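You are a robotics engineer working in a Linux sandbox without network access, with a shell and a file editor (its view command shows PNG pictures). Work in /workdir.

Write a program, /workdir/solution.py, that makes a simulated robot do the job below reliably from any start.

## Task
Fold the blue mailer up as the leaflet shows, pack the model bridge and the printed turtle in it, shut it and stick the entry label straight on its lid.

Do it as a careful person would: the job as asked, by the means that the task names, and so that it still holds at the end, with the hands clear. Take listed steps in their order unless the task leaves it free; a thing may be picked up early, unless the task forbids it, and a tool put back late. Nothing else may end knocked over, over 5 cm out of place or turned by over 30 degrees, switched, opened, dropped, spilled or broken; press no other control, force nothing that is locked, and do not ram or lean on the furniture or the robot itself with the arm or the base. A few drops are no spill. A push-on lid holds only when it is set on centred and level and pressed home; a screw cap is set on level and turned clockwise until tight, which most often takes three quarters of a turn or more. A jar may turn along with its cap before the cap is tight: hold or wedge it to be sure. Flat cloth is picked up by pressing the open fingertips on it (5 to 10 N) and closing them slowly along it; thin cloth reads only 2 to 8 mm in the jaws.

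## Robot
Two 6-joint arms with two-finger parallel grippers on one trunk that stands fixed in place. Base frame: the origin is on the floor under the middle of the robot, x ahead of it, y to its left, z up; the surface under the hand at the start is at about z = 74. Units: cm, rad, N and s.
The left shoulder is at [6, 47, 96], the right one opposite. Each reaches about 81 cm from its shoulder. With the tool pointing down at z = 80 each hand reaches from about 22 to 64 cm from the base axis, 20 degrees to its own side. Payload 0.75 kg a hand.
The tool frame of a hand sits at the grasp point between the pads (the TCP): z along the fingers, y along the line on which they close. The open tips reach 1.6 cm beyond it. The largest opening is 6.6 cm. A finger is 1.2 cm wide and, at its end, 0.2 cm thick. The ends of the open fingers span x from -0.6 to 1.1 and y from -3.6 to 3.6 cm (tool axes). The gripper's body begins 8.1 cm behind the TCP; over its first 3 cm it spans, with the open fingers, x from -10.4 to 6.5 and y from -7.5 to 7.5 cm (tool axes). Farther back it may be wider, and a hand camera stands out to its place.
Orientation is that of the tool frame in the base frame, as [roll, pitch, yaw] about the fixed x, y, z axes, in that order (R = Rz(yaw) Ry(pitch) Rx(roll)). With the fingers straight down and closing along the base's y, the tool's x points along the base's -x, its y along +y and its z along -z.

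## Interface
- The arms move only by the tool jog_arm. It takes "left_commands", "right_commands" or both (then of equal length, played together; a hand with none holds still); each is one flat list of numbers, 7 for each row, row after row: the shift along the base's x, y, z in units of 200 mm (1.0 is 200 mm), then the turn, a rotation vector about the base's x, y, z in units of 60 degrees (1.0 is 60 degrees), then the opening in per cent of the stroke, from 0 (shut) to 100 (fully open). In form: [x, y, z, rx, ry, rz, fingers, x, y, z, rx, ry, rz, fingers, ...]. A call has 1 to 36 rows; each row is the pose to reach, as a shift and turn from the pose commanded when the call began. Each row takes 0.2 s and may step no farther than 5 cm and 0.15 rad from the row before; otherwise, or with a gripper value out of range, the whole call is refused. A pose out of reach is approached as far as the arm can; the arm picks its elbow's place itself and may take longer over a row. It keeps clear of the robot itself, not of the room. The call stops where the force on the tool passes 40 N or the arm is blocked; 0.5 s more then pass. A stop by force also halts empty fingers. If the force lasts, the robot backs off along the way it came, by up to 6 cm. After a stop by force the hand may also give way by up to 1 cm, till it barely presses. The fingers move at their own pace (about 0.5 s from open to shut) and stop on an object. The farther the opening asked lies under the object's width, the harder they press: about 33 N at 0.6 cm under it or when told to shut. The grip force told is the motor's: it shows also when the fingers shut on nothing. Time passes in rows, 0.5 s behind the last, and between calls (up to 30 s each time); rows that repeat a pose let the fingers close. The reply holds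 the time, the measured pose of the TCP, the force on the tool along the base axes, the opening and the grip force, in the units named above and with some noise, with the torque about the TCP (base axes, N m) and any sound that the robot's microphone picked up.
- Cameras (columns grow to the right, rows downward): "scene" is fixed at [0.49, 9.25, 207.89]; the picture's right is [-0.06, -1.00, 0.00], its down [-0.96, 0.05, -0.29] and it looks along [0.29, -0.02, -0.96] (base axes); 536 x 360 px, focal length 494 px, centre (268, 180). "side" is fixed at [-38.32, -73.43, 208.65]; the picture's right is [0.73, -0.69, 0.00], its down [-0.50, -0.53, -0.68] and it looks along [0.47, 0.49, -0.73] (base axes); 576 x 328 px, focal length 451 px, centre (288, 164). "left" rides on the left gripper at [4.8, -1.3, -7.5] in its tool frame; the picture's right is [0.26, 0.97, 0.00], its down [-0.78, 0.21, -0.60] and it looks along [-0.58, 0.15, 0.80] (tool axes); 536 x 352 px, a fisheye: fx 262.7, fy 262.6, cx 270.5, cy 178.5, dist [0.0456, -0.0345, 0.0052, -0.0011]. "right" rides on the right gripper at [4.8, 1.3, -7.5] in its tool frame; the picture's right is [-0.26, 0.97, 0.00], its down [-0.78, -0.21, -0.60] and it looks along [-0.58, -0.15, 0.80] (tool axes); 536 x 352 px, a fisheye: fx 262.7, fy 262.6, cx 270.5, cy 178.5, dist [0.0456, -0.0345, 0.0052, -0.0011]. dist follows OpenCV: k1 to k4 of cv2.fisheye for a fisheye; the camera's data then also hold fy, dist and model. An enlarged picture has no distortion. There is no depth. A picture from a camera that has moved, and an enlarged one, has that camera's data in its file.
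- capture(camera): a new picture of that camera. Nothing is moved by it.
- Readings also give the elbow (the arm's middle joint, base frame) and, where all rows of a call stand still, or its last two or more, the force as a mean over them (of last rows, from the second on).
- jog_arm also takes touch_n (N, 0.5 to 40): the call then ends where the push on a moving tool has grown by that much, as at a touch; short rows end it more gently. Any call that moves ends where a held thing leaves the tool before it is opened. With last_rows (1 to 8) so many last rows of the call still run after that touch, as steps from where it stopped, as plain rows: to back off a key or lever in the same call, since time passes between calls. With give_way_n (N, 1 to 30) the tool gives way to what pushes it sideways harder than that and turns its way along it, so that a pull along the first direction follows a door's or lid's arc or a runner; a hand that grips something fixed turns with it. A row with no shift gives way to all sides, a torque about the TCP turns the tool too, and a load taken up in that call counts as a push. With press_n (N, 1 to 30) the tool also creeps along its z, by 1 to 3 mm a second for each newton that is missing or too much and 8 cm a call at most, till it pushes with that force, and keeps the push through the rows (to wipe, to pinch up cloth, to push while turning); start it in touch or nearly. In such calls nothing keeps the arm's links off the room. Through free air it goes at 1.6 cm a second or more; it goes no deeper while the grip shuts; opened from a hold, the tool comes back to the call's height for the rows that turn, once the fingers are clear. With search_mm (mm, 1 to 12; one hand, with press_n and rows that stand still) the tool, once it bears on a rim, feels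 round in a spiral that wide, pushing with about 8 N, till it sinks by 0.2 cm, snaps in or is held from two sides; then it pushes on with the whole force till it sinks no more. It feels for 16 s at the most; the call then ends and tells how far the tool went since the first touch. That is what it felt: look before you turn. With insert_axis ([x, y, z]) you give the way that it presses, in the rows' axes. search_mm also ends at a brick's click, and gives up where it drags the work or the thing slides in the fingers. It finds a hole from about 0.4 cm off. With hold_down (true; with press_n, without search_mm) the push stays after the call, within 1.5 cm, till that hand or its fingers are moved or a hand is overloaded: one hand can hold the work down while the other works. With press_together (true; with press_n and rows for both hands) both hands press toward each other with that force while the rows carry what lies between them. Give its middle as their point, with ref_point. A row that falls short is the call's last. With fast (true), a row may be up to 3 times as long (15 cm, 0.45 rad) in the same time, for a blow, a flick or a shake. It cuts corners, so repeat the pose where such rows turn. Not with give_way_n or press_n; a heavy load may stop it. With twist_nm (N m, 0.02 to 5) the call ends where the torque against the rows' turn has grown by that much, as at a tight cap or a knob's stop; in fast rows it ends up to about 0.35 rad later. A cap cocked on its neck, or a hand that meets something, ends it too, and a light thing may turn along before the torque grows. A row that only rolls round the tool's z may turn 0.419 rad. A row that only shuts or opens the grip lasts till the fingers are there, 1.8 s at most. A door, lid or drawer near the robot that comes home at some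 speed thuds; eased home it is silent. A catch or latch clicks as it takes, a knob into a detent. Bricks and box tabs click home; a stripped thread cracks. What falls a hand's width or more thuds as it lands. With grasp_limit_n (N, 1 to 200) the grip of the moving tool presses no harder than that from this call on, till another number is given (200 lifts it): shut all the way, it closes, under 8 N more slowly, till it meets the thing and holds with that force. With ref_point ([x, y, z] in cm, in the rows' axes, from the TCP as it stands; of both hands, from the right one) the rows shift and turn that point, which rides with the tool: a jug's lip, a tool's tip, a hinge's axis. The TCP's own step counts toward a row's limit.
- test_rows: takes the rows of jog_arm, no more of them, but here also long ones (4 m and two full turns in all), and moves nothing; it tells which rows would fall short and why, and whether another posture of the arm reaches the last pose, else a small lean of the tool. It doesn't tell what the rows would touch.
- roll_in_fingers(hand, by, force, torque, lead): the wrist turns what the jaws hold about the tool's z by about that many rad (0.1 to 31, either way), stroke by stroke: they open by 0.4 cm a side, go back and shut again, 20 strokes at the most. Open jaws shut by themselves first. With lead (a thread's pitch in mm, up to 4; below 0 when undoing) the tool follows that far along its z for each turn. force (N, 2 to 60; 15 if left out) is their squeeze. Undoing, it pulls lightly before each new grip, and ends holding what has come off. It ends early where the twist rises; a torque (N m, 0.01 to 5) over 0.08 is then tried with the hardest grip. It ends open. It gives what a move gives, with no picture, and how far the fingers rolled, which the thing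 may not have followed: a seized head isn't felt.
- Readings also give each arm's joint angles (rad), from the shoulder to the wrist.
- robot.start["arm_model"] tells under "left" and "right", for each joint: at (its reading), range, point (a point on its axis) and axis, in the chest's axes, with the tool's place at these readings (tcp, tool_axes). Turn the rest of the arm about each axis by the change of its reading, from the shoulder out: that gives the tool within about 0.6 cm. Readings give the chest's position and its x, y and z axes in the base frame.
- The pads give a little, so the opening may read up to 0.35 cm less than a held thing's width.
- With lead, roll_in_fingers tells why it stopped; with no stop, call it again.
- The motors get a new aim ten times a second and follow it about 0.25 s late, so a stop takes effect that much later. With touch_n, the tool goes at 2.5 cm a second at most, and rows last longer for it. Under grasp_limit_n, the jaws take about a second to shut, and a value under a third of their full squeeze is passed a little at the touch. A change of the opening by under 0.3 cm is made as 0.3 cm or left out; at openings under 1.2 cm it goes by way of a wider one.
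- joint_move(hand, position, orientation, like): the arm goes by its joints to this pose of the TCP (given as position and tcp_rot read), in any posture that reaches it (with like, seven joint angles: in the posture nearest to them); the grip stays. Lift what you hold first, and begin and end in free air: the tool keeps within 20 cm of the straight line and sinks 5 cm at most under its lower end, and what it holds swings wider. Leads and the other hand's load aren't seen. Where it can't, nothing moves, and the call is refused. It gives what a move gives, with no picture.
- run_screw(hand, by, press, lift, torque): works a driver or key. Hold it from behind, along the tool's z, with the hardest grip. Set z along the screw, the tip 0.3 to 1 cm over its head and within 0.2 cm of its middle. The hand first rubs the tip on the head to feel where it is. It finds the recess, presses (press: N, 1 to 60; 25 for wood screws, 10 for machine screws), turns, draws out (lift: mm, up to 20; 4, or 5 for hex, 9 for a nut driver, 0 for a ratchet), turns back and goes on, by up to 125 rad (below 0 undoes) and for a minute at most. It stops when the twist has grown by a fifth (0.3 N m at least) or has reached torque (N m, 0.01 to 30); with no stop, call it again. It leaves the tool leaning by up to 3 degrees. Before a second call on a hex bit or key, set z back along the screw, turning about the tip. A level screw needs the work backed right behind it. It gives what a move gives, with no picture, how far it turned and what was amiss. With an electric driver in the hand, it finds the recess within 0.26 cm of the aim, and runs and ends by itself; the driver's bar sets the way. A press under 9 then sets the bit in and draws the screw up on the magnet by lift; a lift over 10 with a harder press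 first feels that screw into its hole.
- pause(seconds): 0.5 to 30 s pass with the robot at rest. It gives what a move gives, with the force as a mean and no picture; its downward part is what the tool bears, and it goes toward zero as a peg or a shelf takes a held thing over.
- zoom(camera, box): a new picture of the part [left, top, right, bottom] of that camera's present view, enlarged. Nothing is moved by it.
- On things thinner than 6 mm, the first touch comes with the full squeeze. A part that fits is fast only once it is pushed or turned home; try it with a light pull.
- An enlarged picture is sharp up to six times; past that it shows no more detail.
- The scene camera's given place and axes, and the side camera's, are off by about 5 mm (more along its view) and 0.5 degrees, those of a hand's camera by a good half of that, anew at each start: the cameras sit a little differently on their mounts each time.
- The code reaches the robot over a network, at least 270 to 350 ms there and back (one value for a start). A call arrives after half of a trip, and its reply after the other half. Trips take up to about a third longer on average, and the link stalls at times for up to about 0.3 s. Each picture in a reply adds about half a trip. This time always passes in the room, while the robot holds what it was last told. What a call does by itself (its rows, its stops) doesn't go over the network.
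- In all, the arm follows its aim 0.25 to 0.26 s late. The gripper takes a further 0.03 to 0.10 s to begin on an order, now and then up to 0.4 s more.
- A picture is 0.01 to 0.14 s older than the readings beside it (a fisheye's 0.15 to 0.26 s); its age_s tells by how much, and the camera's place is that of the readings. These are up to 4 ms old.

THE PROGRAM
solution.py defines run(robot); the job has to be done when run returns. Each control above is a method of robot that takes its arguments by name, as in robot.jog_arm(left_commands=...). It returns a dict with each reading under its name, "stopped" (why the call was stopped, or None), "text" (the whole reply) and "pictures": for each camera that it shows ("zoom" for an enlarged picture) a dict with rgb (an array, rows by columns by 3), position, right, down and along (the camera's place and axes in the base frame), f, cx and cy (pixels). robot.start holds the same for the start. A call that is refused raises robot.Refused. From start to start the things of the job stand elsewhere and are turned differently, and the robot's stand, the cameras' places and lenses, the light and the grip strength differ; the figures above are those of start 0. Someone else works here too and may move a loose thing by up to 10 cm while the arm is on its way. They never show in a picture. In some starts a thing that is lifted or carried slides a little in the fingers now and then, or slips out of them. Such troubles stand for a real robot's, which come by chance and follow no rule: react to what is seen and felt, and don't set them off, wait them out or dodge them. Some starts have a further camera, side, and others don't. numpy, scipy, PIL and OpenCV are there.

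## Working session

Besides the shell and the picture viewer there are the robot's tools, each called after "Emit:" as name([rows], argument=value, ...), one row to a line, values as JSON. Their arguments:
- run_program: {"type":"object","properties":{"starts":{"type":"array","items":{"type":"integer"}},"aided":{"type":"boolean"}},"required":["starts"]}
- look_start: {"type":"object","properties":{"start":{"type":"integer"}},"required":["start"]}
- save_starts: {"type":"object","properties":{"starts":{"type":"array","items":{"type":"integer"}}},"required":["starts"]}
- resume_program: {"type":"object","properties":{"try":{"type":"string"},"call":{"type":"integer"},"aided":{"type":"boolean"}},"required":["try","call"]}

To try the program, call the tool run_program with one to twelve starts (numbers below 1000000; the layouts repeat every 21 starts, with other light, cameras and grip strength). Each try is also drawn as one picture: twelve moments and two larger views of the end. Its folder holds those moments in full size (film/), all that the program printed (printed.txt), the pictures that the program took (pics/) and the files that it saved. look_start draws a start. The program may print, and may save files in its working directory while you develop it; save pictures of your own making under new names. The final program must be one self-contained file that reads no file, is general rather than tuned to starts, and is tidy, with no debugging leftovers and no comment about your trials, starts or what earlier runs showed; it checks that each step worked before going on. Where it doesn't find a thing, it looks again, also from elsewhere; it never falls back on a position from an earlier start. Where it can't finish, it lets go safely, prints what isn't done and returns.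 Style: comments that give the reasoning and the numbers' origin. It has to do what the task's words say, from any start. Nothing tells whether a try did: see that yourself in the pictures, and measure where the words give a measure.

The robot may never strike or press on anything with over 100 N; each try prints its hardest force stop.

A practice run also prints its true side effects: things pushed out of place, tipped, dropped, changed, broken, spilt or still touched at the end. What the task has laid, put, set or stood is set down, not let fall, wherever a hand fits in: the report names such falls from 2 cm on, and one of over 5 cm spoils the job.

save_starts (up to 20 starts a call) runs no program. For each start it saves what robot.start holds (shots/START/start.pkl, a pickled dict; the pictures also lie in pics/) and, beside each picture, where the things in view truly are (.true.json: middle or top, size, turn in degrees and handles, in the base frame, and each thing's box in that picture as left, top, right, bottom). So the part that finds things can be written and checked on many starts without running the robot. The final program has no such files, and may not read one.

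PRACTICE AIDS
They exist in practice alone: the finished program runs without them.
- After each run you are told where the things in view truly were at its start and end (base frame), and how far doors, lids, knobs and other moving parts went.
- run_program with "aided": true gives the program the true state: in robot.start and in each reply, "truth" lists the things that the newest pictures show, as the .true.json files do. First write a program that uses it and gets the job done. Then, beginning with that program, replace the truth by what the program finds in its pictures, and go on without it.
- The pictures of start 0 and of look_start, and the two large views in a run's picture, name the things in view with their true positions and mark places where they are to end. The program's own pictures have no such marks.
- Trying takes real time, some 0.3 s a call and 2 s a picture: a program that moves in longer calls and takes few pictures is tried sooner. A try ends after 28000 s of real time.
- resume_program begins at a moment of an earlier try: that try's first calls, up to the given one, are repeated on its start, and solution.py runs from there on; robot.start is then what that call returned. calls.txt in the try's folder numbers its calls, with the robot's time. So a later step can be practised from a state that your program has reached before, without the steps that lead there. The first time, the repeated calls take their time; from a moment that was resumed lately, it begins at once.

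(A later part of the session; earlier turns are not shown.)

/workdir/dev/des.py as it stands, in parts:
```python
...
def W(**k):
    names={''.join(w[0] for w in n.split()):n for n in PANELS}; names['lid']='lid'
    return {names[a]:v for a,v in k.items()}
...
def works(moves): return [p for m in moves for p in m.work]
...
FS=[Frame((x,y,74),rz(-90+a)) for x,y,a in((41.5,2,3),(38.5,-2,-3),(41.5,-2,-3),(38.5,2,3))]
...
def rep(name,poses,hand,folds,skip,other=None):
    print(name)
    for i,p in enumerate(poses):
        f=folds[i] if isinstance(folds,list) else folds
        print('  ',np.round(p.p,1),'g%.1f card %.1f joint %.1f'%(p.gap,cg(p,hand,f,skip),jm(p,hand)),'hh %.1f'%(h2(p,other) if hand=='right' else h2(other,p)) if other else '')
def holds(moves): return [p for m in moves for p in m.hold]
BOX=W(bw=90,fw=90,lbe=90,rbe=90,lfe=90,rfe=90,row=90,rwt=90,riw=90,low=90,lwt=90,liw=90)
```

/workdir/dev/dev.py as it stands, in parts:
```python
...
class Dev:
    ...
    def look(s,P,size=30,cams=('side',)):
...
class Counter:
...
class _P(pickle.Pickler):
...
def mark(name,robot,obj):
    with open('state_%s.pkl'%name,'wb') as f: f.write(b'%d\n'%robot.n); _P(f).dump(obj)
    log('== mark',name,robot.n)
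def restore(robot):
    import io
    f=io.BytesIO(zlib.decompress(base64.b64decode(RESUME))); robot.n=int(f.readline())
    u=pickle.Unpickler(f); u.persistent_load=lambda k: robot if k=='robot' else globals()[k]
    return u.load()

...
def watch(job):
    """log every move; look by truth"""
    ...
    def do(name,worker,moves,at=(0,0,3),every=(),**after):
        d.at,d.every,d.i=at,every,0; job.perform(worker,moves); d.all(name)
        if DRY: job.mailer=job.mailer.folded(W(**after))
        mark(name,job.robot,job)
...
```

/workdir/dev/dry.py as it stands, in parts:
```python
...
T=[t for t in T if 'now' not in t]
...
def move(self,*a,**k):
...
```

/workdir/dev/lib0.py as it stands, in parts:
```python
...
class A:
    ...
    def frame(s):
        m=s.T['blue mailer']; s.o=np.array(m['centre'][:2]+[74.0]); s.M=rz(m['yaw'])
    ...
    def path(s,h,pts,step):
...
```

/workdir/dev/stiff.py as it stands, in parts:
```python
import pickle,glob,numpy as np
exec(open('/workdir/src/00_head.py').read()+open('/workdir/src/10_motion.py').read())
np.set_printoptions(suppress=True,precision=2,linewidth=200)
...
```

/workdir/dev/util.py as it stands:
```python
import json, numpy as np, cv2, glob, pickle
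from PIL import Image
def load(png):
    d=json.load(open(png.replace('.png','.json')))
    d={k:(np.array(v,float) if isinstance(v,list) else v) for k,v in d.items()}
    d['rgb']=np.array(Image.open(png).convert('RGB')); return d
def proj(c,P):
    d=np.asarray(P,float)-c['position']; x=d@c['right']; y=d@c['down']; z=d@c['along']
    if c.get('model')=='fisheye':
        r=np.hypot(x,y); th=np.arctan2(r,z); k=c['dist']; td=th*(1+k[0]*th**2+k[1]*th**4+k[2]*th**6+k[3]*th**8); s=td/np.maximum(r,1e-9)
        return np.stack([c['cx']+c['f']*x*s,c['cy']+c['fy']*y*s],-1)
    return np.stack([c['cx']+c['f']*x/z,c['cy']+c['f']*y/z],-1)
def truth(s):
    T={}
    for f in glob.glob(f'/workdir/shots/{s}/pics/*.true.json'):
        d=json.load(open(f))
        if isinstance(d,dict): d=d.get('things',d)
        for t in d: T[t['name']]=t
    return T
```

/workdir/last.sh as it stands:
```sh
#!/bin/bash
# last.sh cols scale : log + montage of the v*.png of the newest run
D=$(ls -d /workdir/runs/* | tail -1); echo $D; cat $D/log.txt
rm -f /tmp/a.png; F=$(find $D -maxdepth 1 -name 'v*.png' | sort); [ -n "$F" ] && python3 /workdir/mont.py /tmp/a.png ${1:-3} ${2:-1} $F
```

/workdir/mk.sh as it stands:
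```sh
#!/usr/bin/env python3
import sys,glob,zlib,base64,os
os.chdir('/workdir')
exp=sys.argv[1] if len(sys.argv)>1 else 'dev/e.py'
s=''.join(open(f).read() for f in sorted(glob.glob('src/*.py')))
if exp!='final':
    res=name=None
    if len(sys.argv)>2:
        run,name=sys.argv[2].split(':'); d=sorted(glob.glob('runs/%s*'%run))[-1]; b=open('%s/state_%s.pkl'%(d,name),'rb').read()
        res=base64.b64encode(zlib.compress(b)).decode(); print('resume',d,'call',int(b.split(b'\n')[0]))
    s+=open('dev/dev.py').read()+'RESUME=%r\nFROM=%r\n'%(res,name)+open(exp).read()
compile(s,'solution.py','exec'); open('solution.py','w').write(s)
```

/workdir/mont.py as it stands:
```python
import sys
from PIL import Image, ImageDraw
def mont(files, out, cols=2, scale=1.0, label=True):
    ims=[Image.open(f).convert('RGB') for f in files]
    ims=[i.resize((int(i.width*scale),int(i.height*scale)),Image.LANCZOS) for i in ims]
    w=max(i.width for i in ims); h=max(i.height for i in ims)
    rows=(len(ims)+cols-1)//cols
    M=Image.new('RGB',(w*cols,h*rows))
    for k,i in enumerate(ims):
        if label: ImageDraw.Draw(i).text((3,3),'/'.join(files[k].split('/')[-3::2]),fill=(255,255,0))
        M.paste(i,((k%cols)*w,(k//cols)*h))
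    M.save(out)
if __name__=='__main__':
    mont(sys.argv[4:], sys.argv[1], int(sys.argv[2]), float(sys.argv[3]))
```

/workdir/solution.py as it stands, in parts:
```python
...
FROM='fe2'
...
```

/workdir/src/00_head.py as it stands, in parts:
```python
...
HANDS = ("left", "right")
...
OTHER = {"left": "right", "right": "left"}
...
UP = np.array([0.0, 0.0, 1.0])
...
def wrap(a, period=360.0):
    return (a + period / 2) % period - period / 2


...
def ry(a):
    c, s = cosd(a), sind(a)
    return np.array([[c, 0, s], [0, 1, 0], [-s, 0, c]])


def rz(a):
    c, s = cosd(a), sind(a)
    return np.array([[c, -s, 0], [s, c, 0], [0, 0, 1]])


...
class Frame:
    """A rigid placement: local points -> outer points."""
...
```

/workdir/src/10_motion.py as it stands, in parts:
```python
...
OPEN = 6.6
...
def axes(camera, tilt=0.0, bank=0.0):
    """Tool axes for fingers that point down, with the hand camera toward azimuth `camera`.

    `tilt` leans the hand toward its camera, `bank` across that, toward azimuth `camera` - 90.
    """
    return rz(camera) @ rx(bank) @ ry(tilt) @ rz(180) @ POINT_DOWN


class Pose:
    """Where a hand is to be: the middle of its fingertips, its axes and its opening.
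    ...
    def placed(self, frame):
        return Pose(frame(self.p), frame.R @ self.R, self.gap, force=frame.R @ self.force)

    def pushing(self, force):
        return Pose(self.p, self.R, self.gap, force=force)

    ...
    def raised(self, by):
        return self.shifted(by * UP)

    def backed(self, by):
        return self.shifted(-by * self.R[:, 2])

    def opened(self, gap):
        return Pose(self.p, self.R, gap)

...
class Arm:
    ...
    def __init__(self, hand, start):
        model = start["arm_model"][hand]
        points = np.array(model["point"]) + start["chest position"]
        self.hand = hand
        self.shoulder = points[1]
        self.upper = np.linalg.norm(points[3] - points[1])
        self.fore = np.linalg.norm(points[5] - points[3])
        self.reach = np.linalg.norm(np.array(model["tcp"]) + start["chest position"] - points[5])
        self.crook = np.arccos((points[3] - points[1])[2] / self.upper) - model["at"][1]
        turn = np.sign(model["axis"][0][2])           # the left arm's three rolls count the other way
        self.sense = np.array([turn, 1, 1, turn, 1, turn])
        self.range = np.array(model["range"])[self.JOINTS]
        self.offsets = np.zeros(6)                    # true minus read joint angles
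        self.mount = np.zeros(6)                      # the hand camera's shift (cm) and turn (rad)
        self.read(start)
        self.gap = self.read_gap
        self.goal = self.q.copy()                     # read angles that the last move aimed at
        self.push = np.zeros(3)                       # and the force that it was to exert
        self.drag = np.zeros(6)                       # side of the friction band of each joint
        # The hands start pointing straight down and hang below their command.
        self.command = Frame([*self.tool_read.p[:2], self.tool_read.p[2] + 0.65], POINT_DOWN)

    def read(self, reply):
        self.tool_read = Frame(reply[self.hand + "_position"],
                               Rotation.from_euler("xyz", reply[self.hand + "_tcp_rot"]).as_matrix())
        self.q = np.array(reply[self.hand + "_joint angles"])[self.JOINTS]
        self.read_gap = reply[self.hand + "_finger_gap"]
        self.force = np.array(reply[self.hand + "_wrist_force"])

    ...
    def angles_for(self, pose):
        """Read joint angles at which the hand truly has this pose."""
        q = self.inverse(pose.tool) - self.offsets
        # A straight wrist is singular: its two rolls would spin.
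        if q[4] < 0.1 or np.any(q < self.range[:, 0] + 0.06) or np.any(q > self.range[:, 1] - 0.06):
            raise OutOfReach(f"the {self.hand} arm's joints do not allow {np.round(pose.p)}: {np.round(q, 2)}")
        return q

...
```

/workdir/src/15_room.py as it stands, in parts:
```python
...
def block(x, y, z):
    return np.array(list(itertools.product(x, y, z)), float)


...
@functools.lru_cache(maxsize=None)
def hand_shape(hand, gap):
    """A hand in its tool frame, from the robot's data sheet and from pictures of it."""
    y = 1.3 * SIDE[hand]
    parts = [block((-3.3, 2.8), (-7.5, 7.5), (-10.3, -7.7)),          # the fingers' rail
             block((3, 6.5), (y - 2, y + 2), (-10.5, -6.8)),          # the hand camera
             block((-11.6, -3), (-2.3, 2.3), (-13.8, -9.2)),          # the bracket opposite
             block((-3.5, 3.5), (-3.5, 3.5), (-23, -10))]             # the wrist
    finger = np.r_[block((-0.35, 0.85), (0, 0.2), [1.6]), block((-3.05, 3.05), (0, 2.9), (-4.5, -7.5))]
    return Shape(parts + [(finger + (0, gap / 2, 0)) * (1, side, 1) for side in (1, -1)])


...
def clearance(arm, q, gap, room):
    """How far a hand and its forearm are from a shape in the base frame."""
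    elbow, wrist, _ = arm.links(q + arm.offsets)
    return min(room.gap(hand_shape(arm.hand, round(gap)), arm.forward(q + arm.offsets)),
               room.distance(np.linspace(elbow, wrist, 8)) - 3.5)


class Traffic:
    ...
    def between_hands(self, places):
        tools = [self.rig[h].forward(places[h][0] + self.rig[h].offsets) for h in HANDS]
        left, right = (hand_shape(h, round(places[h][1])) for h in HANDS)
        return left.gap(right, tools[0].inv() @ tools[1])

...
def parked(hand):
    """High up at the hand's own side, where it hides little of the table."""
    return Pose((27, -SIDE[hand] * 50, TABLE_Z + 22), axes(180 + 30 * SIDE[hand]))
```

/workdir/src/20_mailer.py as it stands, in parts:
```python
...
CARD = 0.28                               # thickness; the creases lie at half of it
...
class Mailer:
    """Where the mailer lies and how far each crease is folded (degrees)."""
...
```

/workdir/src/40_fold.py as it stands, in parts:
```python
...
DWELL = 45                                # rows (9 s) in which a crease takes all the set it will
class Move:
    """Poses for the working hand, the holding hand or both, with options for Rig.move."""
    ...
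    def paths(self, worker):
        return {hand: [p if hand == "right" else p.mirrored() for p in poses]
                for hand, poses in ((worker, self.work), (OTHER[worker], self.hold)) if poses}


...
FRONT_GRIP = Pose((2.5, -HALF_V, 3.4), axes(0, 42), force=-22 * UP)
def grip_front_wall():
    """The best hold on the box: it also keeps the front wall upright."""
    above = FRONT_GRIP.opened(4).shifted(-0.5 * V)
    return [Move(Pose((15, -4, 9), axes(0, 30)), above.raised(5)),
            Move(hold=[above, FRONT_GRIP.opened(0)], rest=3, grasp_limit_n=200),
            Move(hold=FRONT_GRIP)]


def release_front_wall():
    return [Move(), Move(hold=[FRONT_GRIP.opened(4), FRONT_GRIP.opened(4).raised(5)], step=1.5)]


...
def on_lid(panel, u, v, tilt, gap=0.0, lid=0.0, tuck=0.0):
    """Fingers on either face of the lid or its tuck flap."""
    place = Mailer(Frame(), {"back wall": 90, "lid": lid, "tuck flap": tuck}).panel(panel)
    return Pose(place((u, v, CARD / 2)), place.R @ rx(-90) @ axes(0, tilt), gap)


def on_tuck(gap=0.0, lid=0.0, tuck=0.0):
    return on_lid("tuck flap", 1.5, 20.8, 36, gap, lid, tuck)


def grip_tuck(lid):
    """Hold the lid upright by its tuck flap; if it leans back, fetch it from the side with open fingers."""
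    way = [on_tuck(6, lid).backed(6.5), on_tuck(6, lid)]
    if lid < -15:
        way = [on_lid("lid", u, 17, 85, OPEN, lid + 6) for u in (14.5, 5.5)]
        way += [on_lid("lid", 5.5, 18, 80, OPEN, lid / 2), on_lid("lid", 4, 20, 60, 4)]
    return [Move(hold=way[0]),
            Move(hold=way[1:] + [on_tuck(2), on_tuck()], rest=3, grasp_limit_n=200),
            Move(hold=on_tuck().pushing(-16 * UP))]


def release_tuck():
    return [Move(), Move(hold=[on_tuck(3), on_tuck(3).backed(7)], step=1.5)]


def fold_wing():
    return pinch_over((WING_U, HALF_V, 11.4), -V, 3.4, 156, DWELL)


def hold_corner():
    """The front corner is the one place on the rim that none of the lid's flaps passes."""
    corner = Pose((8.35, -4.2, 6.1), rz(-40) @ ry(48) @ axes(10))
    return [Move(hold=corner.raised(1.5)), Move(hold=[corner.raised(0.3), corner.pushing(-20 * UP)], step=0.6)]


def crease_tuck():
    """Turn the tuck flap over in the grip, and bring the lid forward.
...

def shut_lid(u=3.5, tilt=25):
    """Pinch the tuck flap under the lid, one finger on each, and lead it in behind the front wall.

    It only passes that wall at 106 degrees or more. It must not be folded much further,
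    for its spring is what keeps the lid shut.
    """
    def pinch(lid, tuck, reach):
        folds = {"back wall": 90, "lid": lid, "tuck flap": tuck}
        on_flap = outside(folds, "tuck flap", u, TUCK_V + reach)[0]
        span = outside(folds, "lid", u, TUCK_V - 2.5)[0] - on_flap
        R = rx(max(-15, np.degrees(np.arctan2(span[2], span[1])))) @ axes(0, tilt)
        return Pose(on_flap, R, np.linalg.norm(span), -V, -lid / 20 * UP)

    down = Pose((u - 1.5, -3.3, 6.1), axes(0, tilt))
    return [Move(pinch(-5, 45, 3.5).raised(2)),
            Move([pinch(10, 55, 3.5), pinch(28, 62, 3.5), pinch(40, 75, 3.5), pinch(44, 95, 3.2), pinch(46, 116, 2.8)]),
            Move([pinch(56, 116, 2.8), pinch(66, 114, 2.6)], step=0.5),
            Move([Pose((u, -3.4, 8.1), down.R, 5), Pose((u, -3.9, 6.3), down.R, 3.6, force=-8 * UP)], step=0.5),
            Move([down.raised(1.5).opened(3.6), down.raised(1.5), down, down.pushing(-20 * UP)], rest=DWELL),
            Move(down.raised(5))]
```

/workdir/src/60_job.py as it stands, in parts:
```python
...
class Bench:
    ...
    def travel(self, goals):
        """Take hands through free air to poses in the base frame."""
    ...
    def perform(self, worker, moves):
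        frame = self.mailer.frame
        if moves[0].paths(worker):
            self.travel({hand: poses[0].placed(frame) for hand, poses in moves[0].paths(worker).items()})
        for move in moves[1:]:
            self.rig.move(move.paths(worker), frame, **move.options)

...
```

```bash
cd /workdir; sed -i 's/corner = Pose((8.35, -4.2, 6.1), rz(-40) @ ry(48) @ axes(10))/corner = Pose((8.35, -4.2, 6.1), rz(-10) @ ry(46) @ axes(-48))/; s/def shut_lid(u=3.5, tilt=25)/def shut_lid(u=2.5, tilt=15)/' src/40_fold.py
cat >> src/60_job.py <<'E'
    def slide(self, hand, goal):
        """Move the standing box by its front wall."""
        self.perform(OTHER[hand], grip_front_wall()[:2])
        grip = Move(FRONT_GRIP.pushing(-2 * UP)).paths(hand)[hand][0]
        self.rig.move({hand: grip.placed(goal)}, rest=2)
        self.mailer = Mailer(goal, self.mailer.folds)
        self.perform(OTHER[hand], release_front_wall())

    def pack(self, toy, width, place, lean):
        """Take a toy across its width and set it down at `place` in the box."""
        rig, arm = self.rig, self.rig["left"]
        for turn in sorted((0, 180), key=lambda turn: abs(wrap(toy.yaw + turn - 150))):
            grip = Pose((0, 0, 0.45), rz(turn) @ lean, width + 2.2)
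            try:
                arm.angles_for(grip.placed(toy))
            except OutOfReach:
                continue
            break
        take, put = grip.placed(toy), grip.placed(self.mailer.frame @ place @ Frame(CARD * UP, rz(turn)))
        self.travel({"left": take.raised(3)})
        rig.move({"left": take}, rest=1)
        rig.move({"left": take.opened(0)}, rest=4, grasp_limit_n=20)
        rig.move({"left": [take.opened(0).raised(8), put.opened(0).raised(8)]}, step=2.5, swing=True, rest=1, free=True)
        rig.move({"left": put.opened(0)}, rest=2)
        rig.move({"left": put.opened(arm.read_gap + 0.8)}, rest=2)
        rig.move({"left": put.opened(arm.gap).raised(8)}, grasp_limit_n=200)

E
cat > dev/e.py <<'E'
def run(robot):
    robot=Counter(robot); job=restore(robot)
    d=watch(job); d.all(); A=lambda n: job.mailer.folds[n]
    names='roll2 packed gl rw lw tuck shut'.split(); todo=names[names.index(FROM)+1:]
    if 'packed' in todo:
        job.slide('right',Frame((35,0,74),rz(-90))); job.travel({h:parked(h) for h in HANDS}); d.truth(); d.all()
        toy=lambda n: Frame([*d.T[n]['centre'][:2],74],rz(d.T[n]['yaw']))
        job.pack(toy('printed turtle'),4.2,Frame((3.9,.3,0),rz(-90)),axes(0,0,12))
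        job.pack(toy('model bridge'),2.6,Frame((-2.7,.1,0),rz(180)),axes(0,0,0))
        job.travel({'left':parked('left')}); d.all(); d.look(job.mailer.frame.p,25,('scene',)); mark('packed',robot,job)
    L=(0,5,12)
    if 'gl' in todo: d.do('gl','right',grip_tuck(A('lid')),L,(1,),lid=0)
    if 'rw' in todo: d.do('rw','right',fold_wing()+release_tuck()[1:],(6,4,11),(1,),rlw=94)
    if 'lw' in todo:
        d.do('gr','left',grip_tuck(A('lid')),L)
        d.do('lw','left',fold_wing(),(-6,4,11),(1,),llw=94)
    if 'tuck' in todo:
        d.do('corner','right',hold_corner(),L,(1,))
        d.do('tuck','right',crease_tuck(),L,lid=12,tf=55); d.look(job.mailer.frame((0,0,8)),35)
    d.do('shut','right',shut_lid(),(0,-2,7),(1,2,3,4)); d.look(job.mailer.frame((0,0,5)),35)
    job.travel({h:parked(h) for h in HANDS}); d.all(); mark('closed',robot,job)
E
python3 - <<'E'
import sys; sys.path.insert(0,'/workdir/dev')
import util
for n,t in util.truth(12).items():
    if 'mailer' not in n: print(t)
E
./mk.sh dev/e.py 056:roll2;  python3 dev/dry.py 12 40.5 0 -89
```

```text
{'name': 'model bridge', 'centre': [53.2, 34.7, 74.9], 'size': [8.0, 2.6, 1.8], 'yaw': 105.0, 'tilt': 0, 'foot_top_z': [74.0, 75.8], 'box': [229, 148, 283, 170]}
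{'name': 'printed turtle', 'centre': [43.7, 44.1, 74.8], 'size': [5.5, 4.2, 1.7], 'yaw': 39.0, 'tilt': 0, 'foot_top_z': [74.0, 75.7], 'box': [317, 93, 353, 133]}
{'name': 'entry label', 'centre': [61.0, -20.6, 81.5], 'size': [6.0, 7.0, 0.0], 'yaw': -99.0, 'tilt': 0, 'foot_top_z': [81.5, 81.6]}
resume runs/056_start12 call 223
dry ok 148 s
```

Emit:
resume_program(try="056_start12", call=223, aided=true)

```text
start 12: the program crashed; ended at 582 s after 56 calls; force stops 0; side effects: cp turtle on the floor; picture: runs/057_start12/film.png
truly, at the start (base frame, cm): blue mailer middle [38.9, 7.0, 74.1], turned -106.0 degrees; model bridge middle [53.2, 34.7, 74.9], turned 105.0 degrees; blue mailer inside top [39.3, 6.9, 74.3], turned -106.0 degrees; printed turtle middle [43.7, 44.1, 74.8], turned 39.0 degrees; entry label middle [61.0, -20.6, 81.5], turned -99.0 degrees; blue mailer left inner wall middle [43.9, 24.3, 74.1], turned to -0.0 degrees (shut 90.0, open 0.0); blue mailer left wall top middle [43.1, 21.3, 74.1], turned to -0.0 degrees (shut 90.0, open 0.0); blue mailer left front ear middle [34.8, 19.1, 74.1], turned to -0.0 degrees (shut 90.0, open 0.0); blue mailer right front ear middle [28.9, -1.0, 74.1], turned to -0.0 degrees (shut 90.0, open 0.0); blue mailer left outer wall middle [42.2, 18.2, 74.1], turned to -0.0 degrees (shut 90.0, open 0.0); blue mailer right outer wall middle [35.6, -4.2, 74.1], turned to -0.0 degrees (shut 90.0, open 0.0); blue mailer right wall top middle [34.7, -7.3, 74.1], turned to -0.0 degrees (shut 90.0, open 0.0); blue mailer right inner wall middle [33.9, -10.3, 74.1], turned to -0.0 degrees (shut 90.0, open 0.0); blue mailer front wall middle [31.7, 9.1, 74.1], turned to 0.0 degrees (shut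 90.0, open 0.0); blue mailer right back ear middle [43.0, -5.1, 74.1], turned to 0.0 degrees (shut 90.0, open 0.0); blue mailer left back ear middle [48.9, 15.0, 74.1], turned to 0.0 degrees (shut 90.0, open 0.0)
truly, at the end (base frame, cm): blue mailer middle [21.9, -26.6, 7.9], turned -90.0 degrees; model bridge middle [35.5, 2.5, 74.9], turned 93.0 degrees; blue mailer inside top [21.5, -26.6, 8.1], turned -90.0 degrees; entry label middle [61.0, -20.6, 81.5], turned -99.0 degrees; label feeder middle [65.7, -21.4, 77.7], turned -99.0 degrees
truly, parts that move: blue mailer left inner wall turns from 90 (shut) to 0 (open) degrees: -0 at the start, -0 to 128.6 on the way, 85.3 at the end; blue mailer left wall top turns from 90 (shut) to 0 (open) degrees: -0 at the start, -0 to 95.6 on the way, 94 at the end; blue mailer left front ear turns from 90 (shut) to 0 (open) degrees: -0 at the start, -0 to 90.3 on the way, 89.4 at the end; blue mailer right front ear turns from 90 (shut) to 0 (open) degrees: -0 at the start, -0 to 89.4 on the way, 89.4 at the end; blue mailer left outer wall turns from 90 (shut) to 0 (open) degrees: -0 at the start, -0.1 to 90.5 on the way, 89.5 at the end; blue mailer right outer wall turns from 90 (shut) to 0 (open) degrees: -0 at the start, -0 to 89.5 on the way, 89.5 at the end; blue mailer right wall top turns from 90 (shut) to 0 (open) degrees: -0 at the start, -0 to 93.9 on the way, 93.8 at the end; blue mailer right inner wall turns from 90 (shut) to 0 (open) degrees: -0 at the start, -0 to 89.5 on the way, 85.4 at the end
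Traceback (most recent call last):
  File "solution.py", line 1066, in run
    d.do('lw','left',fold_wing(),(-6,4,11),(1,),llw=94)
    ~~~~^^^^^^^^^^^^^^^^^^^^^^^^^^^^^^^^^^^^^^^^^^^^^^^
  File "solution.py", line 1044, in do
    d.at,d.every,d.i=at,every,0; job.perform(worker,moves); d.all(name)
                                 ~~~~~~~~~~~^^^^^^^^^^^^^^
  File "solution.py", line 876, in perform
    self.rig.move(move.paths(worker), frame, **move.options)
    ~~~~~~~~~~~~~^^^^^^^^^^^^^^^^^^^^^^^^^^^^^^^^^^^^^^^^^^^
  File "solution.py", line 1034, in move
    ok=old(s,paths,frame,**k)
  File "solution.py", line 335, in move
    plans[hand] = self[hand].plan([p.placed(frame) if frame else p for p in poses], step, swing)
                  ~~~~~~~~~~~~~~~^^^^^^^^^^^^^^^^^^^^^^^^^^^^^^^^^^^^^^^^^^^^^^^^^^^^^^^^^^^^^^^
  File "solution.py", line 290, in plan
    path = self.between(q0, pose, step, swing, ramp)
  File "solution.py", line 266, in between
    q1 = self.angles_for(pose)
  File "solution.py", line 211, in angles_for
    q = self.inverse(pose.tool) - self.offsets
        ~~~~~~~~~~~~^^^^^^^^^^^
  File "solution.py", line 203, in inverse
    q = self.place_wrist(tool.p - self.reach * tool.R[:, 2])
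  File "solution.py", line 195, in place_wrist
    raise OutOfReach(f"the {self.hand} arm does not reach {np.round(wrist)}")
<run_path>.OutOfReach: the left arm does not reach [ 25. -10. 104.]
```

```bash
cd /workdir; sed -i 's#cat $D/log.txt#sed -E "s/ (lbe|rbe|lfe|rfe|liw|riw|low|row|lwt|rwt|fw|bw)=(8[5-9]|9[0-5])\\\\b/${Q:+}$([ -z "$Q" ] \&\& echo "\&")/g" $D/log.txt#' last.sh; Q=1 ./last.sh 3 0.8
```

```text
/workdir/runs/057_start12
  S  [40.4, -0.1, 74.1] -87.0 0 llw=24 l=-54
  T  [35.3, 0.0, 74.1] -90.0 tilt 0 
  S  [35.3, 0.0, 74.1] -90.0 0 llw=24 l=-54
  S  [29.9, -12.6, 74.1] -90.0 0 llw=24 l=-55
== mark packed 256
l [-1.5  4.6 16.3] err [ 0.3 -0.3  0.3] F [-9 -7  0] g0.5
  Z 1 [25.5, -11.8, 72.6] -111.0 24 llw=30 l=-54 tf=12
  S gl [24.6, -11.3, 71.5] -109.0 31 llw=30 l=-73 tf=23
== mark gl 263
r [ 5.   4.2 10.5] err [-0.2 -0.1  0.1] F [ 5 -3  1] g2.2
  Z 1 [24.5, -11.3, 71.5] -110.0 30 llw=30 l=-74 tf=24
  !! 3 heard: thud
  S rw [21.9, -26.6, 7.9] -90.0 145 llw=30 l=-74 tf=24
== mark rw 272
  S gr [21.9, -26.6, 7.9] -90.0 145 llw=30 l=-74 tf=24
== mark gr 278
```

View /workdir/runs/057_start12/film.png

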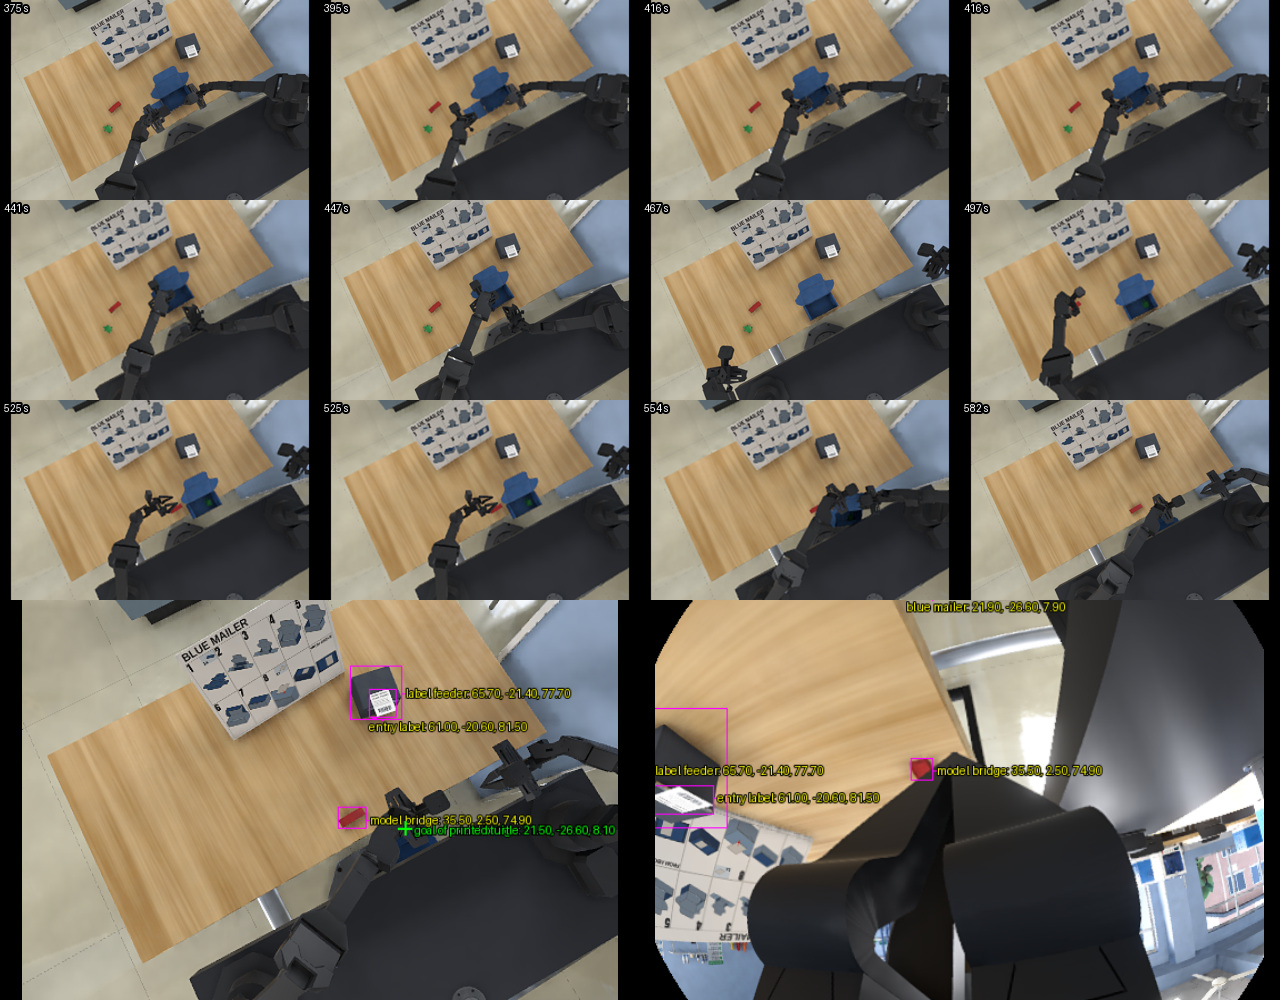

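```bash
cd /workdir; sed -n '224,258p' runs/057*/calls.txt | cut -c1-90
```

```text
224 446.7 s capture
225 447.1 s capture
226 447.6 s zoom
227 448.1 s zoom
228 448.6 s zoom
229 454.1 s jog_arm
230 456.8 s jog_arm
231 459.3 s jog_arm
232 461.6 s jog_arm
233 466.8 s jog_arm
234 467.1 s capture
235 467.7 s zoom
236 468.1 s zoom
237 468.6 s zoom
238 472.7 s jog_arm
239 474.4 s jog_arm
240 477.1 s jog_arm
241 482.9 s jog_arm
242 485.9 s jog_arm
243 488.0 s jog_arm
244 490.4 s jog_arm
245 496.7 s jog_arm
246 498.4 s jog_arm
247 500.8 s jog_arm
248 505.7 s jog_arm
249 508.5 s jog_arm
250 510.2 s jog_arm
251 512.6 s jog_arm
252 517.8 s jog_arm
253 518.1 s zoom
254 518.6 s zoom
255 519.0 s zoom
256 519.5 s zoom
257 525.1 s jog_arm
258 532.2 s jog_arm
```

```bash
cd /workdir
python3 - <<'E'
s=open('src/15_room.py').read()
s=s.replace('def hand_shape(hand, gap):','def hand_shape(hand, gap, laden=False):')
s=s.replace('''    finger = np.r_[block((-0.35''','''    if laden:                                                         # room for either toy
        parts, gap = parts + [block((-4.3, 4.8), (-2.1, 2.1), (0, 2.1))], 4
    finger = np.r_[block((-0.35''')
s=s.replace("hand_shape(arm.hand, round(gap))","hand_shape(arm.hand, round(gap), arm.laden)").replace("hand_shape(h, round(places[h][1]))","hand_shape(h, round(places[h][1]), self.rig[h].laden)")
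open('src/15_room.py','w').write(s)
s=open('src/10_motion.py').read()
s=s.replace("        self.gap = self.read_gap\n","        self.gap = self.read_gap\n        self.laden = False\n")
open('src/10_motion.py','w').write(s)
s=open('src/60_job.py').read()
s=s.replace('''        rig.move({"left": [take.opened(0).raised(8), put.opened(0).raised(8)]}, step=2.5, swing=True, rest=1, free=True)
''','''        rig.move({"left": take.opened(0).raised(2)})
        arm.laden = True
        self.travel({"left": put.opened(0).raised(7.5)})
        arm.laden = False
''')
open('src/60_job.py','w').write(s)
E
echo "Arm.laden=False" >> dev/dev.py
sed -i "s/    L=(0,5,12)/    L=(0,5,12)\n    if abs(job.mailer.frame.p[1])>3: return/" dev/e.py; ./mk.sh dev/e.py 056:roll2;  python3 dev/dry.py 12 40.5 0 -89
```

```text
resume runs/056_start12 call 223
dry ok 152 s
```

Emit:
resume_program(try="056_start12", call=223, aided=true)

```text
start 12: the program ran to its end; ended at 672 s after 98 calls; force stops 0; side effects: none; picture: runs/058_start12/film.png
truly, at the start (base frame, cm): blue mailer middle [38.9, 7.0, 74.1], turned -106.0 degrees; model bridge middle [53.2, 34.7, 74.9], turned 105.0 degrees; blue mailer inside top [39.3, 6.9, 74.3], turned -106.0 degrees; printed turtle middle [43.7, 44.1, 74.8], turned 39.0 degrees; entry label middle [61.0, -20.6, 81.5], turned -99.0 degrees; blue mailer left inner wall middle [43.9, 24.3, 74.1], turned to -0.0 degrees (shut 90.0, open 0.0); blue mailer left wall top middle [43.1, 21.3, 74.1], turned to -0.0 degrees (shut 90.0, open 0.0); blue mailer left front ear middle [34.8, 19.1, 74.1], turned to -0.0 degrees (shut 90.0, open 0.0); blue mailer right front ear middle [28.9, -1.0, 74.1], turned to -0.0 degrees (shut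 90.0, open 0.0); blue mailer left outer wall middle [42.2, 18.2, 74.1], turned to -0.0 degrees (shut 90.0, open 0.0); blue mailer right outer wall middle [35.6, -4.2, 74.1], turned to -0.0 degrees (shut 90.0, open 0.0); blue mailer right wall top middle [34.7, -7.3, 74.1], turned to -0.0 degrees (shut 90.0, open 0.0); blue mailer right inner wall middle [33.9, -10.3, 74.1], turned to -0.0 degrees (shut 90.0, open 0.0); blue mailer front wall middle [31.7, 9.1, 74.1], turned to 0.0 degrees (shut 90.0, open 0.0); blue mailer right back ear middle [43.0, -5.1, 74.1], turned to 0.0 degrees (shut 90.0, open 0.0); blue mailer left back ear middle [48.9, 15.0, 74.1], turned to 0.0 degrees (shut 90.0, open 0.0)
truly, at the end (base frame, cm): blue mailer middle [34.8, -4.8, 74.2], turned -88.0 degrees; model bridge middle [31.6, -2.8, 75.2], turned 92.0 degrees; blue mailer inside top [35.2, -4.8, 74.3], turned -88.0 degrees; printed turtle middle [34.0, -10.5, 75.2], turned 1.0 degrees; entry label middle [61.0, -20.6, 81.5], turned -99.0 degrees; blue mailer right lid wing middle [35.5, -14.4, 81.2], turned to -19.7 degrees (shut 90.0, open 0.0); blue mailer right wall top middle [35.1, -13.3, 79.8], turned to 94.9 degrees (shut 90.0, open 0.0); blue mailer right front ear middle [32.4, -13.4, 76.9], turned to 89.4 degrees (shut 90.0, open 0.0); blue mailer right outer wall middle [35.1, -13.6, 77.0], turned to 89.5 degrees (shut 90.0, open 0.0); blue mailer right inner wall middle [35.1, -12.9, 77.0], turned to 84.5 degrees (shut 90.0, open 0.0); blue mailer right back ear middle [37.7, -13.2, 76.9], turned to 89.4 degrees (shut 90.0, open 0.0)
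truly, parts that move: blue mailer left inner wall turns from 90 (shut) to 0 (open) degrees: -0 at the start, -0 to 85.4 on the way, 85.4 at the end; blue mailer left wall top turns from 90 (shut) to 0 (open) degrees: -0 at the start, -0 to 94 on the way, 93.9 at the end; blue mailer left front ear turns from 90 (shut) to 0 (open) degrees: -0 at the start, -0 to 89.4 on the way, 89.4 at the end; blue mailer right front ear turns from 90 (shut) to 0 (open) degrees: -0 at the start, -0 to 89.4 on the way, 89.4 at the end; blue mailer left outer wall turns from 90 (shut) to 0 (open) degrees: -0 at the start, -0 to 89.5 on the way, 89.5 at the end; blue mailer right outer wall turns from 90 (shut) to 0 (open) degrees: -0 at the start, -0 to 89.5 on the way, 89.5 at the end; blue mailer right wall top turns from 90 (shut) to 0 (open) degrees: -0 at the start, -0 to 95 on the way, 94.9 at the end; blue mailer right inner wall turns from 90 (shut) to 0 (open) degrees: -0 at the start, -0 to 85.5 on the way, 84.5 at the end
```

```bash
cd /workdir; Q=1 ./last.sh 3 0.8
```

```text
/workdir/runs/058_start12
  S  [40.4, -0.1, 74.1] -87.0 0 llw=24 l=-54
  T  [35.2, -0.1, 74.1] -90.0 tilt 0 
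  S  [35.2, -0.1, 74.1] -90.0 0 llw=24 l=-54
  S  [35.2, -0.1, 74.1] -90.0 0 llw=24 l=-54
== mark packed 259
l [-1.5  4.6 16.3] err [-0. -0. -0.] F [-4 -5  0] g0.2
  Z 1 [37.2, -4.9, 75.9] -91.0 20 llw=13 l=-21
  S gl [36.0, -4.7, 74.9] -91.0 9 llw=13 l=-12
== mark gl 266
r [ 5.   4.2 10.5] err [ 1.6  1.2 -0.5] F [12 -6  0] g2.2
  Z 1 [36.1, -2.6, 74.7] -93.0 4 llw=23 l=-8 rlw=76
  S rw [33.6, -4.1, 74.1] -90.0 0 llw=24 l=-24 rlw=43
== mark rw 275
  S gr [33.5, -4.5, 74.4] -90.0 2 llw=24 l=-4 rlw=43
== mark gr 281
l [-5.   4.2 10.5] err [ 0.1 -0.3 -0. ] F [-7 -7  1] g2.2
  Z 1 [33.5, -4.8, 74.2] -89.0 1 llw=155 l=-4 rlw=43
  S lw [33.5, -4.8, 74.2] -89.0 1 llw=92 l=-4 rlw=43
== mark lw 289
l [-8.3 -4.2  6.1] err [-0.2 -0.1  0. ] F [-4 -3 21] g0.0
  Z 1 [33.5, -4.8, 74.2] -89.0 1 llw=92 l=-3 rlw=43
  S corner [33.5, -4.8, 74.2] -89.0 1 llw=92 l=-3 rlw=43
== mark corner 295
  S tuck [33.9, -5.0, 74.2] -88.0 0 llw=92 l=5 rlw=43 tf=47
== mark tuck 301
  !! 1 stopped in row 17 (right hand): the held thing left the tool; the commanded pose is now the measured one
r [ 2.8 -0.3 11.1] err [0. 0. 0.] F [0 0 0] g2.9
  Z 1 [33.7, -5.1, 74.1] -89.0 0 llw=92 l=30 rlw=32 tf=126
r [ 2.5 -2.4  7.7] err [ 0.1  0.  -0.3] F [-1  1  5] g3.1
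  Z 2 [33.7, -5.1, 74.2] -89.0 0 llw=92 l=66 rlw=-6 tf=122
r [ 2.5 -3.9  6.3] err [0.1 0.7 0.6] F [ 6  0 25] g3.6
  Z 3 [33.5, -5.3, 74.1] -91.0 0 llw=92 l=80 rlw=-20 tf=98
r [ 1.  -3.3  6.1] err [-0.4  0.4  1.4] F [ 4 -2 36] g0.0
  Z 4 [35.0, -4.5, 74.1] -88.0 0 llw=92 l=82 tf=96
  S shut [34.8, -4.8, 74.2] -88.0 0 llw=92 l=82 rlw=-20 tf=96
== mark shut 316
  S  [34.8, -4.8, 74.2] -88.0 0 llw=92 l=82 riw=84 rlw=-20 tf=96
== mark closed 321
```

```bash
cd /workdir; python3 - <<'E'
s=open('src/40_fold.py').read()
s=s.replace('''        way += [on_lid("lid", 5.5, 18, 80, OPEN, lid / 2), on_lid("lid", 4, 20, 60, 4)]
''','''        way += [on_lid("lid", 5.5, 17, 80, 2, a) for a in (lid + 12, lid / 2, 0, 14, 0)] + [on_lid("lid", 4, 20, 60, 5)]
''')
open('src/40_fold.py','w').write(s)
s=open('dev/e.py').read()
s=s.replace("    if 'gl' in todo: d.do('gl'","    if 'gl' in todo: d.do('c1','left',hold_corner(),L); d.do('gl'")
s=s.replace("    if 'tuck' in todo:\n","    if 'tuck' in todo:\n        if min(A('left lid wing'),A('right lid wing'))<80: return\n")
open('dev/e.py','w').write(s)
E
./mk.sh dev/e.py 058:packed;  python3 dev/dry.py 12 35 0 -89
```

```text
resume runs/058_start12 call 259
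dry ok 98 s
```

Emit:
resume_program(try="058_start12", call=259, aided=true)

```text
start 12: the program ran to its end; ended at 620 s after 41 calls; force stops 0; side effects: cp box flap is still touched; picture: runs/059_start12/film.png
truly, at the start (base frame, cm): blue mailer middle [38.9, 7.0, 74.1], turned -106.0 degrees; model bridge middle [53.2, 34.7, 74.9], turned 105.0 degrees; blue mailer inside top [39.3, 6.9, 74.3], turned -106.0 degrees; printed turtle middle [43.7, 44.1, 74.8], turned 39.0 degrees; entry label middle [61.0, -20.6, 81.5], turned -99.0 degrees; blue mailer left inner wall middle [43.9, 24.3, 74.1], turned to -0.0 degrees (shut 90.0, open 0.0); blue mailer left wall top middle [43.1, 21.3, 74.1], turned to -0.0 degrees (shut 90.0, open 0.0); blue mailer left front ear middle [34.8, 19.1, 74.1], turned to -0.0 degrees (shut 90.0, open 0.0); blue mailer right front ear middle [28.9, -1.0, 74.1], turned to -0.0 degrees (shut 90.0, open 0.0); blue mailer left outer wall middle [42.2, 18.2, 74.1], turned to -0.0 degrees (shut 90.0, open 0.0); blue mailer right outer wall middle [35.6, -4.2, 74.1], turned to -0.0 degrees (shut 90.0, open 0.0); blue mailer right wall top middle [34.7, -7.3, 74.1], turned to -0.0 degrees (shut 90.0, open 0.0); blue mailer right inner wall middle [33.9, -10.3, 74.1], turned to -0.0 degrees (shut 90.0, open 0.0); blue mailer front wall middle [31.7, 9.1, 74.1], turned to 0.0 degrees (shut 90.0, open 0.0); blue mailer right back ear middle [43.0, -5.1, 74.1], turned to 0.0 degrees (shut 90.0, open 0.0); blue mailer left back ear middle [48.9, 15.0, 74.1], turned to 0.0 degrees (shut 90.0, open 0.0)
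truly, at the end (base frame, cm): blue mailer middle [29.2, 3.8, 74.1], turned -81.0 degrees; model bridge middle [28.1, 6.0, 75.2], turned 104.0 degrees; blue mailer inside top [29.6, 3.8, 74.3], turned -81.0 degrees; printed turtle middle [30.0, -0.3, 75.1], turned 8.0 degrees; entry label middle [61.0, -20.6, 81.5], turned -99.0 degrees; blue mailer tuck flap middle [38.5, 5.3, 89.9], turned to 30.1 degrees (shut 90.0, open 0.0); blue mailer right lid wing middle [35.5, -2.9, 84.7], turned to 92.0 degrees (shut 90.0, open 0.0); blue mailer left lid wing middle [33.7, 14.1, 84.1], turned to 28.2 degrees (shut 90.0, open 0.0); blue mailer lid middle [36.0, 4.9, 83.6], turned to -33.7 degrees (shut 90.0, open 0.0); blue mailer right wall top middle [30.5, -4.6, 79.8], turned to 93.8 degrees (shut 90.0, open 0.0); blue mailer left wall top middle [27.8, 12.2, 79.8], turned to 93.9 degrees (shut 90.0, open 0.0); blue mailer right back ear middle [33.1, -4.2, 76.8], turned to 89.4 degrees (shut 90.0, open 0.0); blue mailer back wall middle [33.7, 4.5, 77.0], turned to 91.3 degrees (shut 90.0, open 0.0); blue mailer right inner wall middle [30.5, -4.3, 77.0], turned to 85.5 degrees (shut 90.0, open 0.0); blue mailer right outer wall middle [30.6, -5.0, 77.0], turned to 89.5 degrees (shut 90.0, open 0.0); blue mailer left outer wall middle [27.8, 12.5, 77.0], turned to 89.5 degrees (shut 90.0, open 0.0)
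truly, parts that move: blue mailer left inner wall turns from 90 (shut) to 0 (open) degrees: -0 at the start, -0 to 85.4 on the way, 85.4 at the end; blue mailer left wall top turns from 90 (shut) to 0 (open) degrees: -0 at the start, -0 to 94 on the way, 93.9 at the end; blue mailer left front ear turns from 90 (shut) to 0 (open) degrees: -0 at the start, -0 to 89.4 on the way, 89.4 at the end; blue mailer right front ear turns from 90 (shut) to 0 (open) degrees: -0 at the start, -0 to 89.4 on the way, 89.4 at the end; blue mailer left outer wall turns from 90 (shut) to 0 (open) degrees: -0 at the start, -0 to 89.5 on the way, 89.5 at the end; blue mailer right outer wall turns from 90 (shut) to 0 (open) degrees: -0 at the start, -0 to 89.5 on the way, 89.5 at the end; blue mailer right wall top turns from 90 (shut) to 0 (open) degrees: -0 at the start, -0 to 93.9 on the way, 93.8 at the end; blue mailer right inner wall turns from 90 (shut) to 0 (open) degrees: -0 at the start, -0 to 85.5 on the way, 85.5 at the end
```

```bash
cd /workdir; Q=1 ./last.sh 3 0.8
```

```text
/workdir/runs/059_start12
  S  [35.2, -0.1, 74.1] -90.0 0 llw=24 l=-54
  S c1 [35.3, 0.0, 74.1] -90.0 0 llw=24 l=-54
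== mark c1 269
l [-1.5  4.6 16.3] err [-0.1  0.2  0.1] F [-5 -6  0] g0.2
  Z 1 [35.3, 0.0, 74.2] -89.0 0 llw=24 l=-2
  S gl [35.3, 0.1, 74.1] -89.0 0 llw=24 l=-3 tf=2
== mark gl 277
r [ 5.   4.2 10.5] err [-0.2 -0.1  0.1] F [ 5 -7  0] g2.2
  Z 1 [35.2, 0.1, 74.1] -90.0 0 llw=24 l=-4 rlw=154 tf=3
  S rw [34.3, 0.5, 74.1] -85.0 0 llw=24 l=-19 rlw=92
== mark rw 286
  S gr [31.6, 5.2, 74.2] -83.0 0 llw=24 l=-16 rlw=92 tf=15
== mark gr 292
l [-5.   4.2 10.5] err [-1.2  0.9 -0.4] F [-11  -3  -1] g2.2
  Z 1 [30.4, 3.4, 74.4] -79.0 2 llw=26 l=-29 rlw=92 tf=22
  S lw [29.2, 3.8, 74.1] -81.0 0 llw=28 l=-34 rlw=92 tf=30
== mark lw 300
```

```bash
cd /workdir; python3 - <<'E'
s=open('src/40_fold.py').read()
a=s.index('def grip_tuck'); b=s.index('def release_tuck')
s=s[:a]+'''def raise_lid(lid):
    """Fetch the lid, which leans back, from the side, and fold it so far forward that it stays upright."""
    def astride(angle, gap, u=5.5):
        return on_lid("lid", u, 17, 82, gap, angle)

    return [Move(astride(lid + 6, OPEN, 14.5)),
            Move([astride(lid + 6, OPEN)] + [astride(a, 2) for a in np.linspace(lid + 14, 40, 6)], rest=DWELL // 3),
            Move([astride(20, 2), astride(2, OPEN), astride(2, OPEN, 14.5)], step=1.5)]


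def grip_tuck(lid):
    """Hold the lid upright, and the box down, by the tuck flap."""
    return [Move(hold=on_tuck(OPEN, lid).backed(6.5)),
            Move(hold=[on_tuck(OPEN, lid), on_tuck(1.5, lid), on_tuck(0, lid)], rest=3, grasp_limit_n=200),
            Move(hold=on_tuck().pushing(-16 * UP))]


'''+s[b:]
s=s.replace("Move(hold=[on_tuck(3), on_tuck(3).backed(7)], step=1.5)","Move(hold=on_tuck(OPEN), rest=2), Move(hold=on_tuck(OPEN).backed(7), step=1.5)")
open('src/40_fold.py','w').write(s)
s=open('dev/e.py').read()
s=s.replace("d.do('c1','left',hold_corner(),L); d.do('gl','right',grip_tuck(A('lid')),L,(1,),lid=0)","d.do('c1','left',hold_corner(),L); d.do('up','left',raise_lid(A('lid')),L,(1,),lid=0); d.do('gl','right',grip_tuck(A('lid')),L)")
open('dev/e.py','w').write(s)
s=open('src/10_motion.py').read()
open('src/10_motion.py','w').write(s)
E
cat > /tmp/t.py <<'E'
import sys; sys.path.insert(0,'/workdir/dev')
from des import *
FS[:]=[Frame((x,y,74),rz(-90+a)) for x,y,a in((36.5,2,3),(33.5,-2,-3),(36.5,-2,-3),(33.5,2,3))]
B=lambda **k:{**BOX,**W(**k)}
c=holds(hold_corner())[-1]; A=[-54,-54,-45,-30,-15,0,15,33,15,0,0]
rep('raise',works(raise_lid(-54)),'left',[B(lid=a,llw=10) for a in A],('lid',),c)
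rep('corner',[c]*4,'right',[B(lid=a,rlw=5) for a in(-10,10,25,35)],('wall','ear'))
E
python3 /tmp/t.py
```

```text
raise
   [14.5  9.6 10.3] g6.6 card 3.9 joint 2.1 hh 24.0
   [ 5.5  9.6 10.3] g6.6 card 2.1 joint 1.4 hh 15.1
   [ 5.5  8.9 10.9] g2.0 card 0.4 joint 1.9 hh 15.0
   [ 5.5  7.4 11.9] g2.0 card 0.4 joint 2.7 hh 14.7
   [ 5.5  5.6 12.4] g2.0 card 0.4 joint 3.4 hh 14.0
   [ 5.5  3.7 12.4] g2.0 card 0.4 joint 0.4 hh 13.4
   [ 5.5  1.9 11.9] g2.0 card 0.4 joint -1.6 hh 13.8
   [ 5.5  0.4 10.9] g2.0 card 0.4 joint 1.4 hh 13.5
   [ 5.5  2.4 12.1] g2.0 card 0.4 joint -1.7 hh 13.8
   [ 5.5  4.4 12.5] g6.6 card 2.7 joint 1.7 hh 13.6
   [14.5  4.4 12.5] g6.6 card 5.8 joint 1.1 hh 22.5
corner
   [ 8.4 -4.2  6.1] g0.0 card 3.7 joint 3.0 
   [ 8.4 -4.2  6.1] g0.0 card 3.4 joint 3.0 
   [ 8.4 -4.2  6.1] g0.0 card 2.0 joint 3.0 
   [ 8.4 -4.2  6.1] g0.0 card 1.1 joint 3.0 
```

```bash
cd /workdir; python3 - <<'E'
s=open('src/40_fold.py').read()
s=s.replace('''        return on_lid("lid", u, 17, 82, gap, angle)
''','''        level = on_lid("lid", u, 17, 90, gap, angle)
        return Pose(level.p, rz(3) @ ry(-8) @ level.R, gap)
''').replace("astride(a, 2) for","astride(a, 2.4) for").replace("astride(20, 2)","astride(20, 2.4)")
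open('src/40_fold.py','w').write(s)
E
python3 /tmp/t.py | head -12; ./mk.sh dev/e.py 058:packed;  python3 dev/dry.py 12 35 0 -89
```

```text
raise
   [14.5  9.6 10.3] g6.6 card 4.4 joint 2.6 hh 23.1
   [ 5.5  9.6 10.3] g6.6 card 1.9 joint 1.9 hh 14.6
   [ 5.5  8.9 10.9] g2.4 card 0.4 joint 2.2 hh 14.7
   [ 5.5  7.4 11.9] g2.4 card 0.4 joint 2.8 hh 14.7
   [ 5.5  5.6 12.4] g2.4 card 0.4 joint 3.3 hh 14.2
   [ 5.5  3.7 12.4] g2.4 card 0.4 joint 0.9 hh 14.2
   [ 5.5  1.9 11.9] g2.4 card 0.4 joint -1.7 hh 14.4
   [ 5.5  0.4 10.9] g2.4 card 0.5 joint 0.1 hh 14.2
   [ 5.5  2.4 12.1] g2.4 card 0.5 joint -1.6 hh 14.5
   [ 5.5  4.4 12.5] g6.6 card 2.7 joint 2.1 hh 14.2
   [14.5  4.4 12.5] g6.6 card 5.9 joint 1.4 hh 23.1
resume runs/058_start12 call 259
  File "/workdir/solution.py", line 1077, in run
    if 'gl' in todo: d.do('c1','left',hold_corner(),L); d.do('up','left',raise_lid(A('lid')),L,(1,),lid=0); d.do('gl','right',grip_tuck(A('lid')),L)
                                                        ~~~~^^^^^^^^^^^^^^^^^^^^^^^^^^^^^^^^^^^^^^^^^^^^^^
  File "/workdir/solution.py", line 1057, in do
    d.at,d.every,d.i=at,every,0; job.perform(worker,moves); d.all(name)
                                 ~~~~~~~~~~~^^^^^^^^^^^^^^
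 OutOfReach("the left arm's joints do not allow [37.  5. 86.]: [ 0.56  0.69  1.95  1.97  1.22 -3.09]")
```

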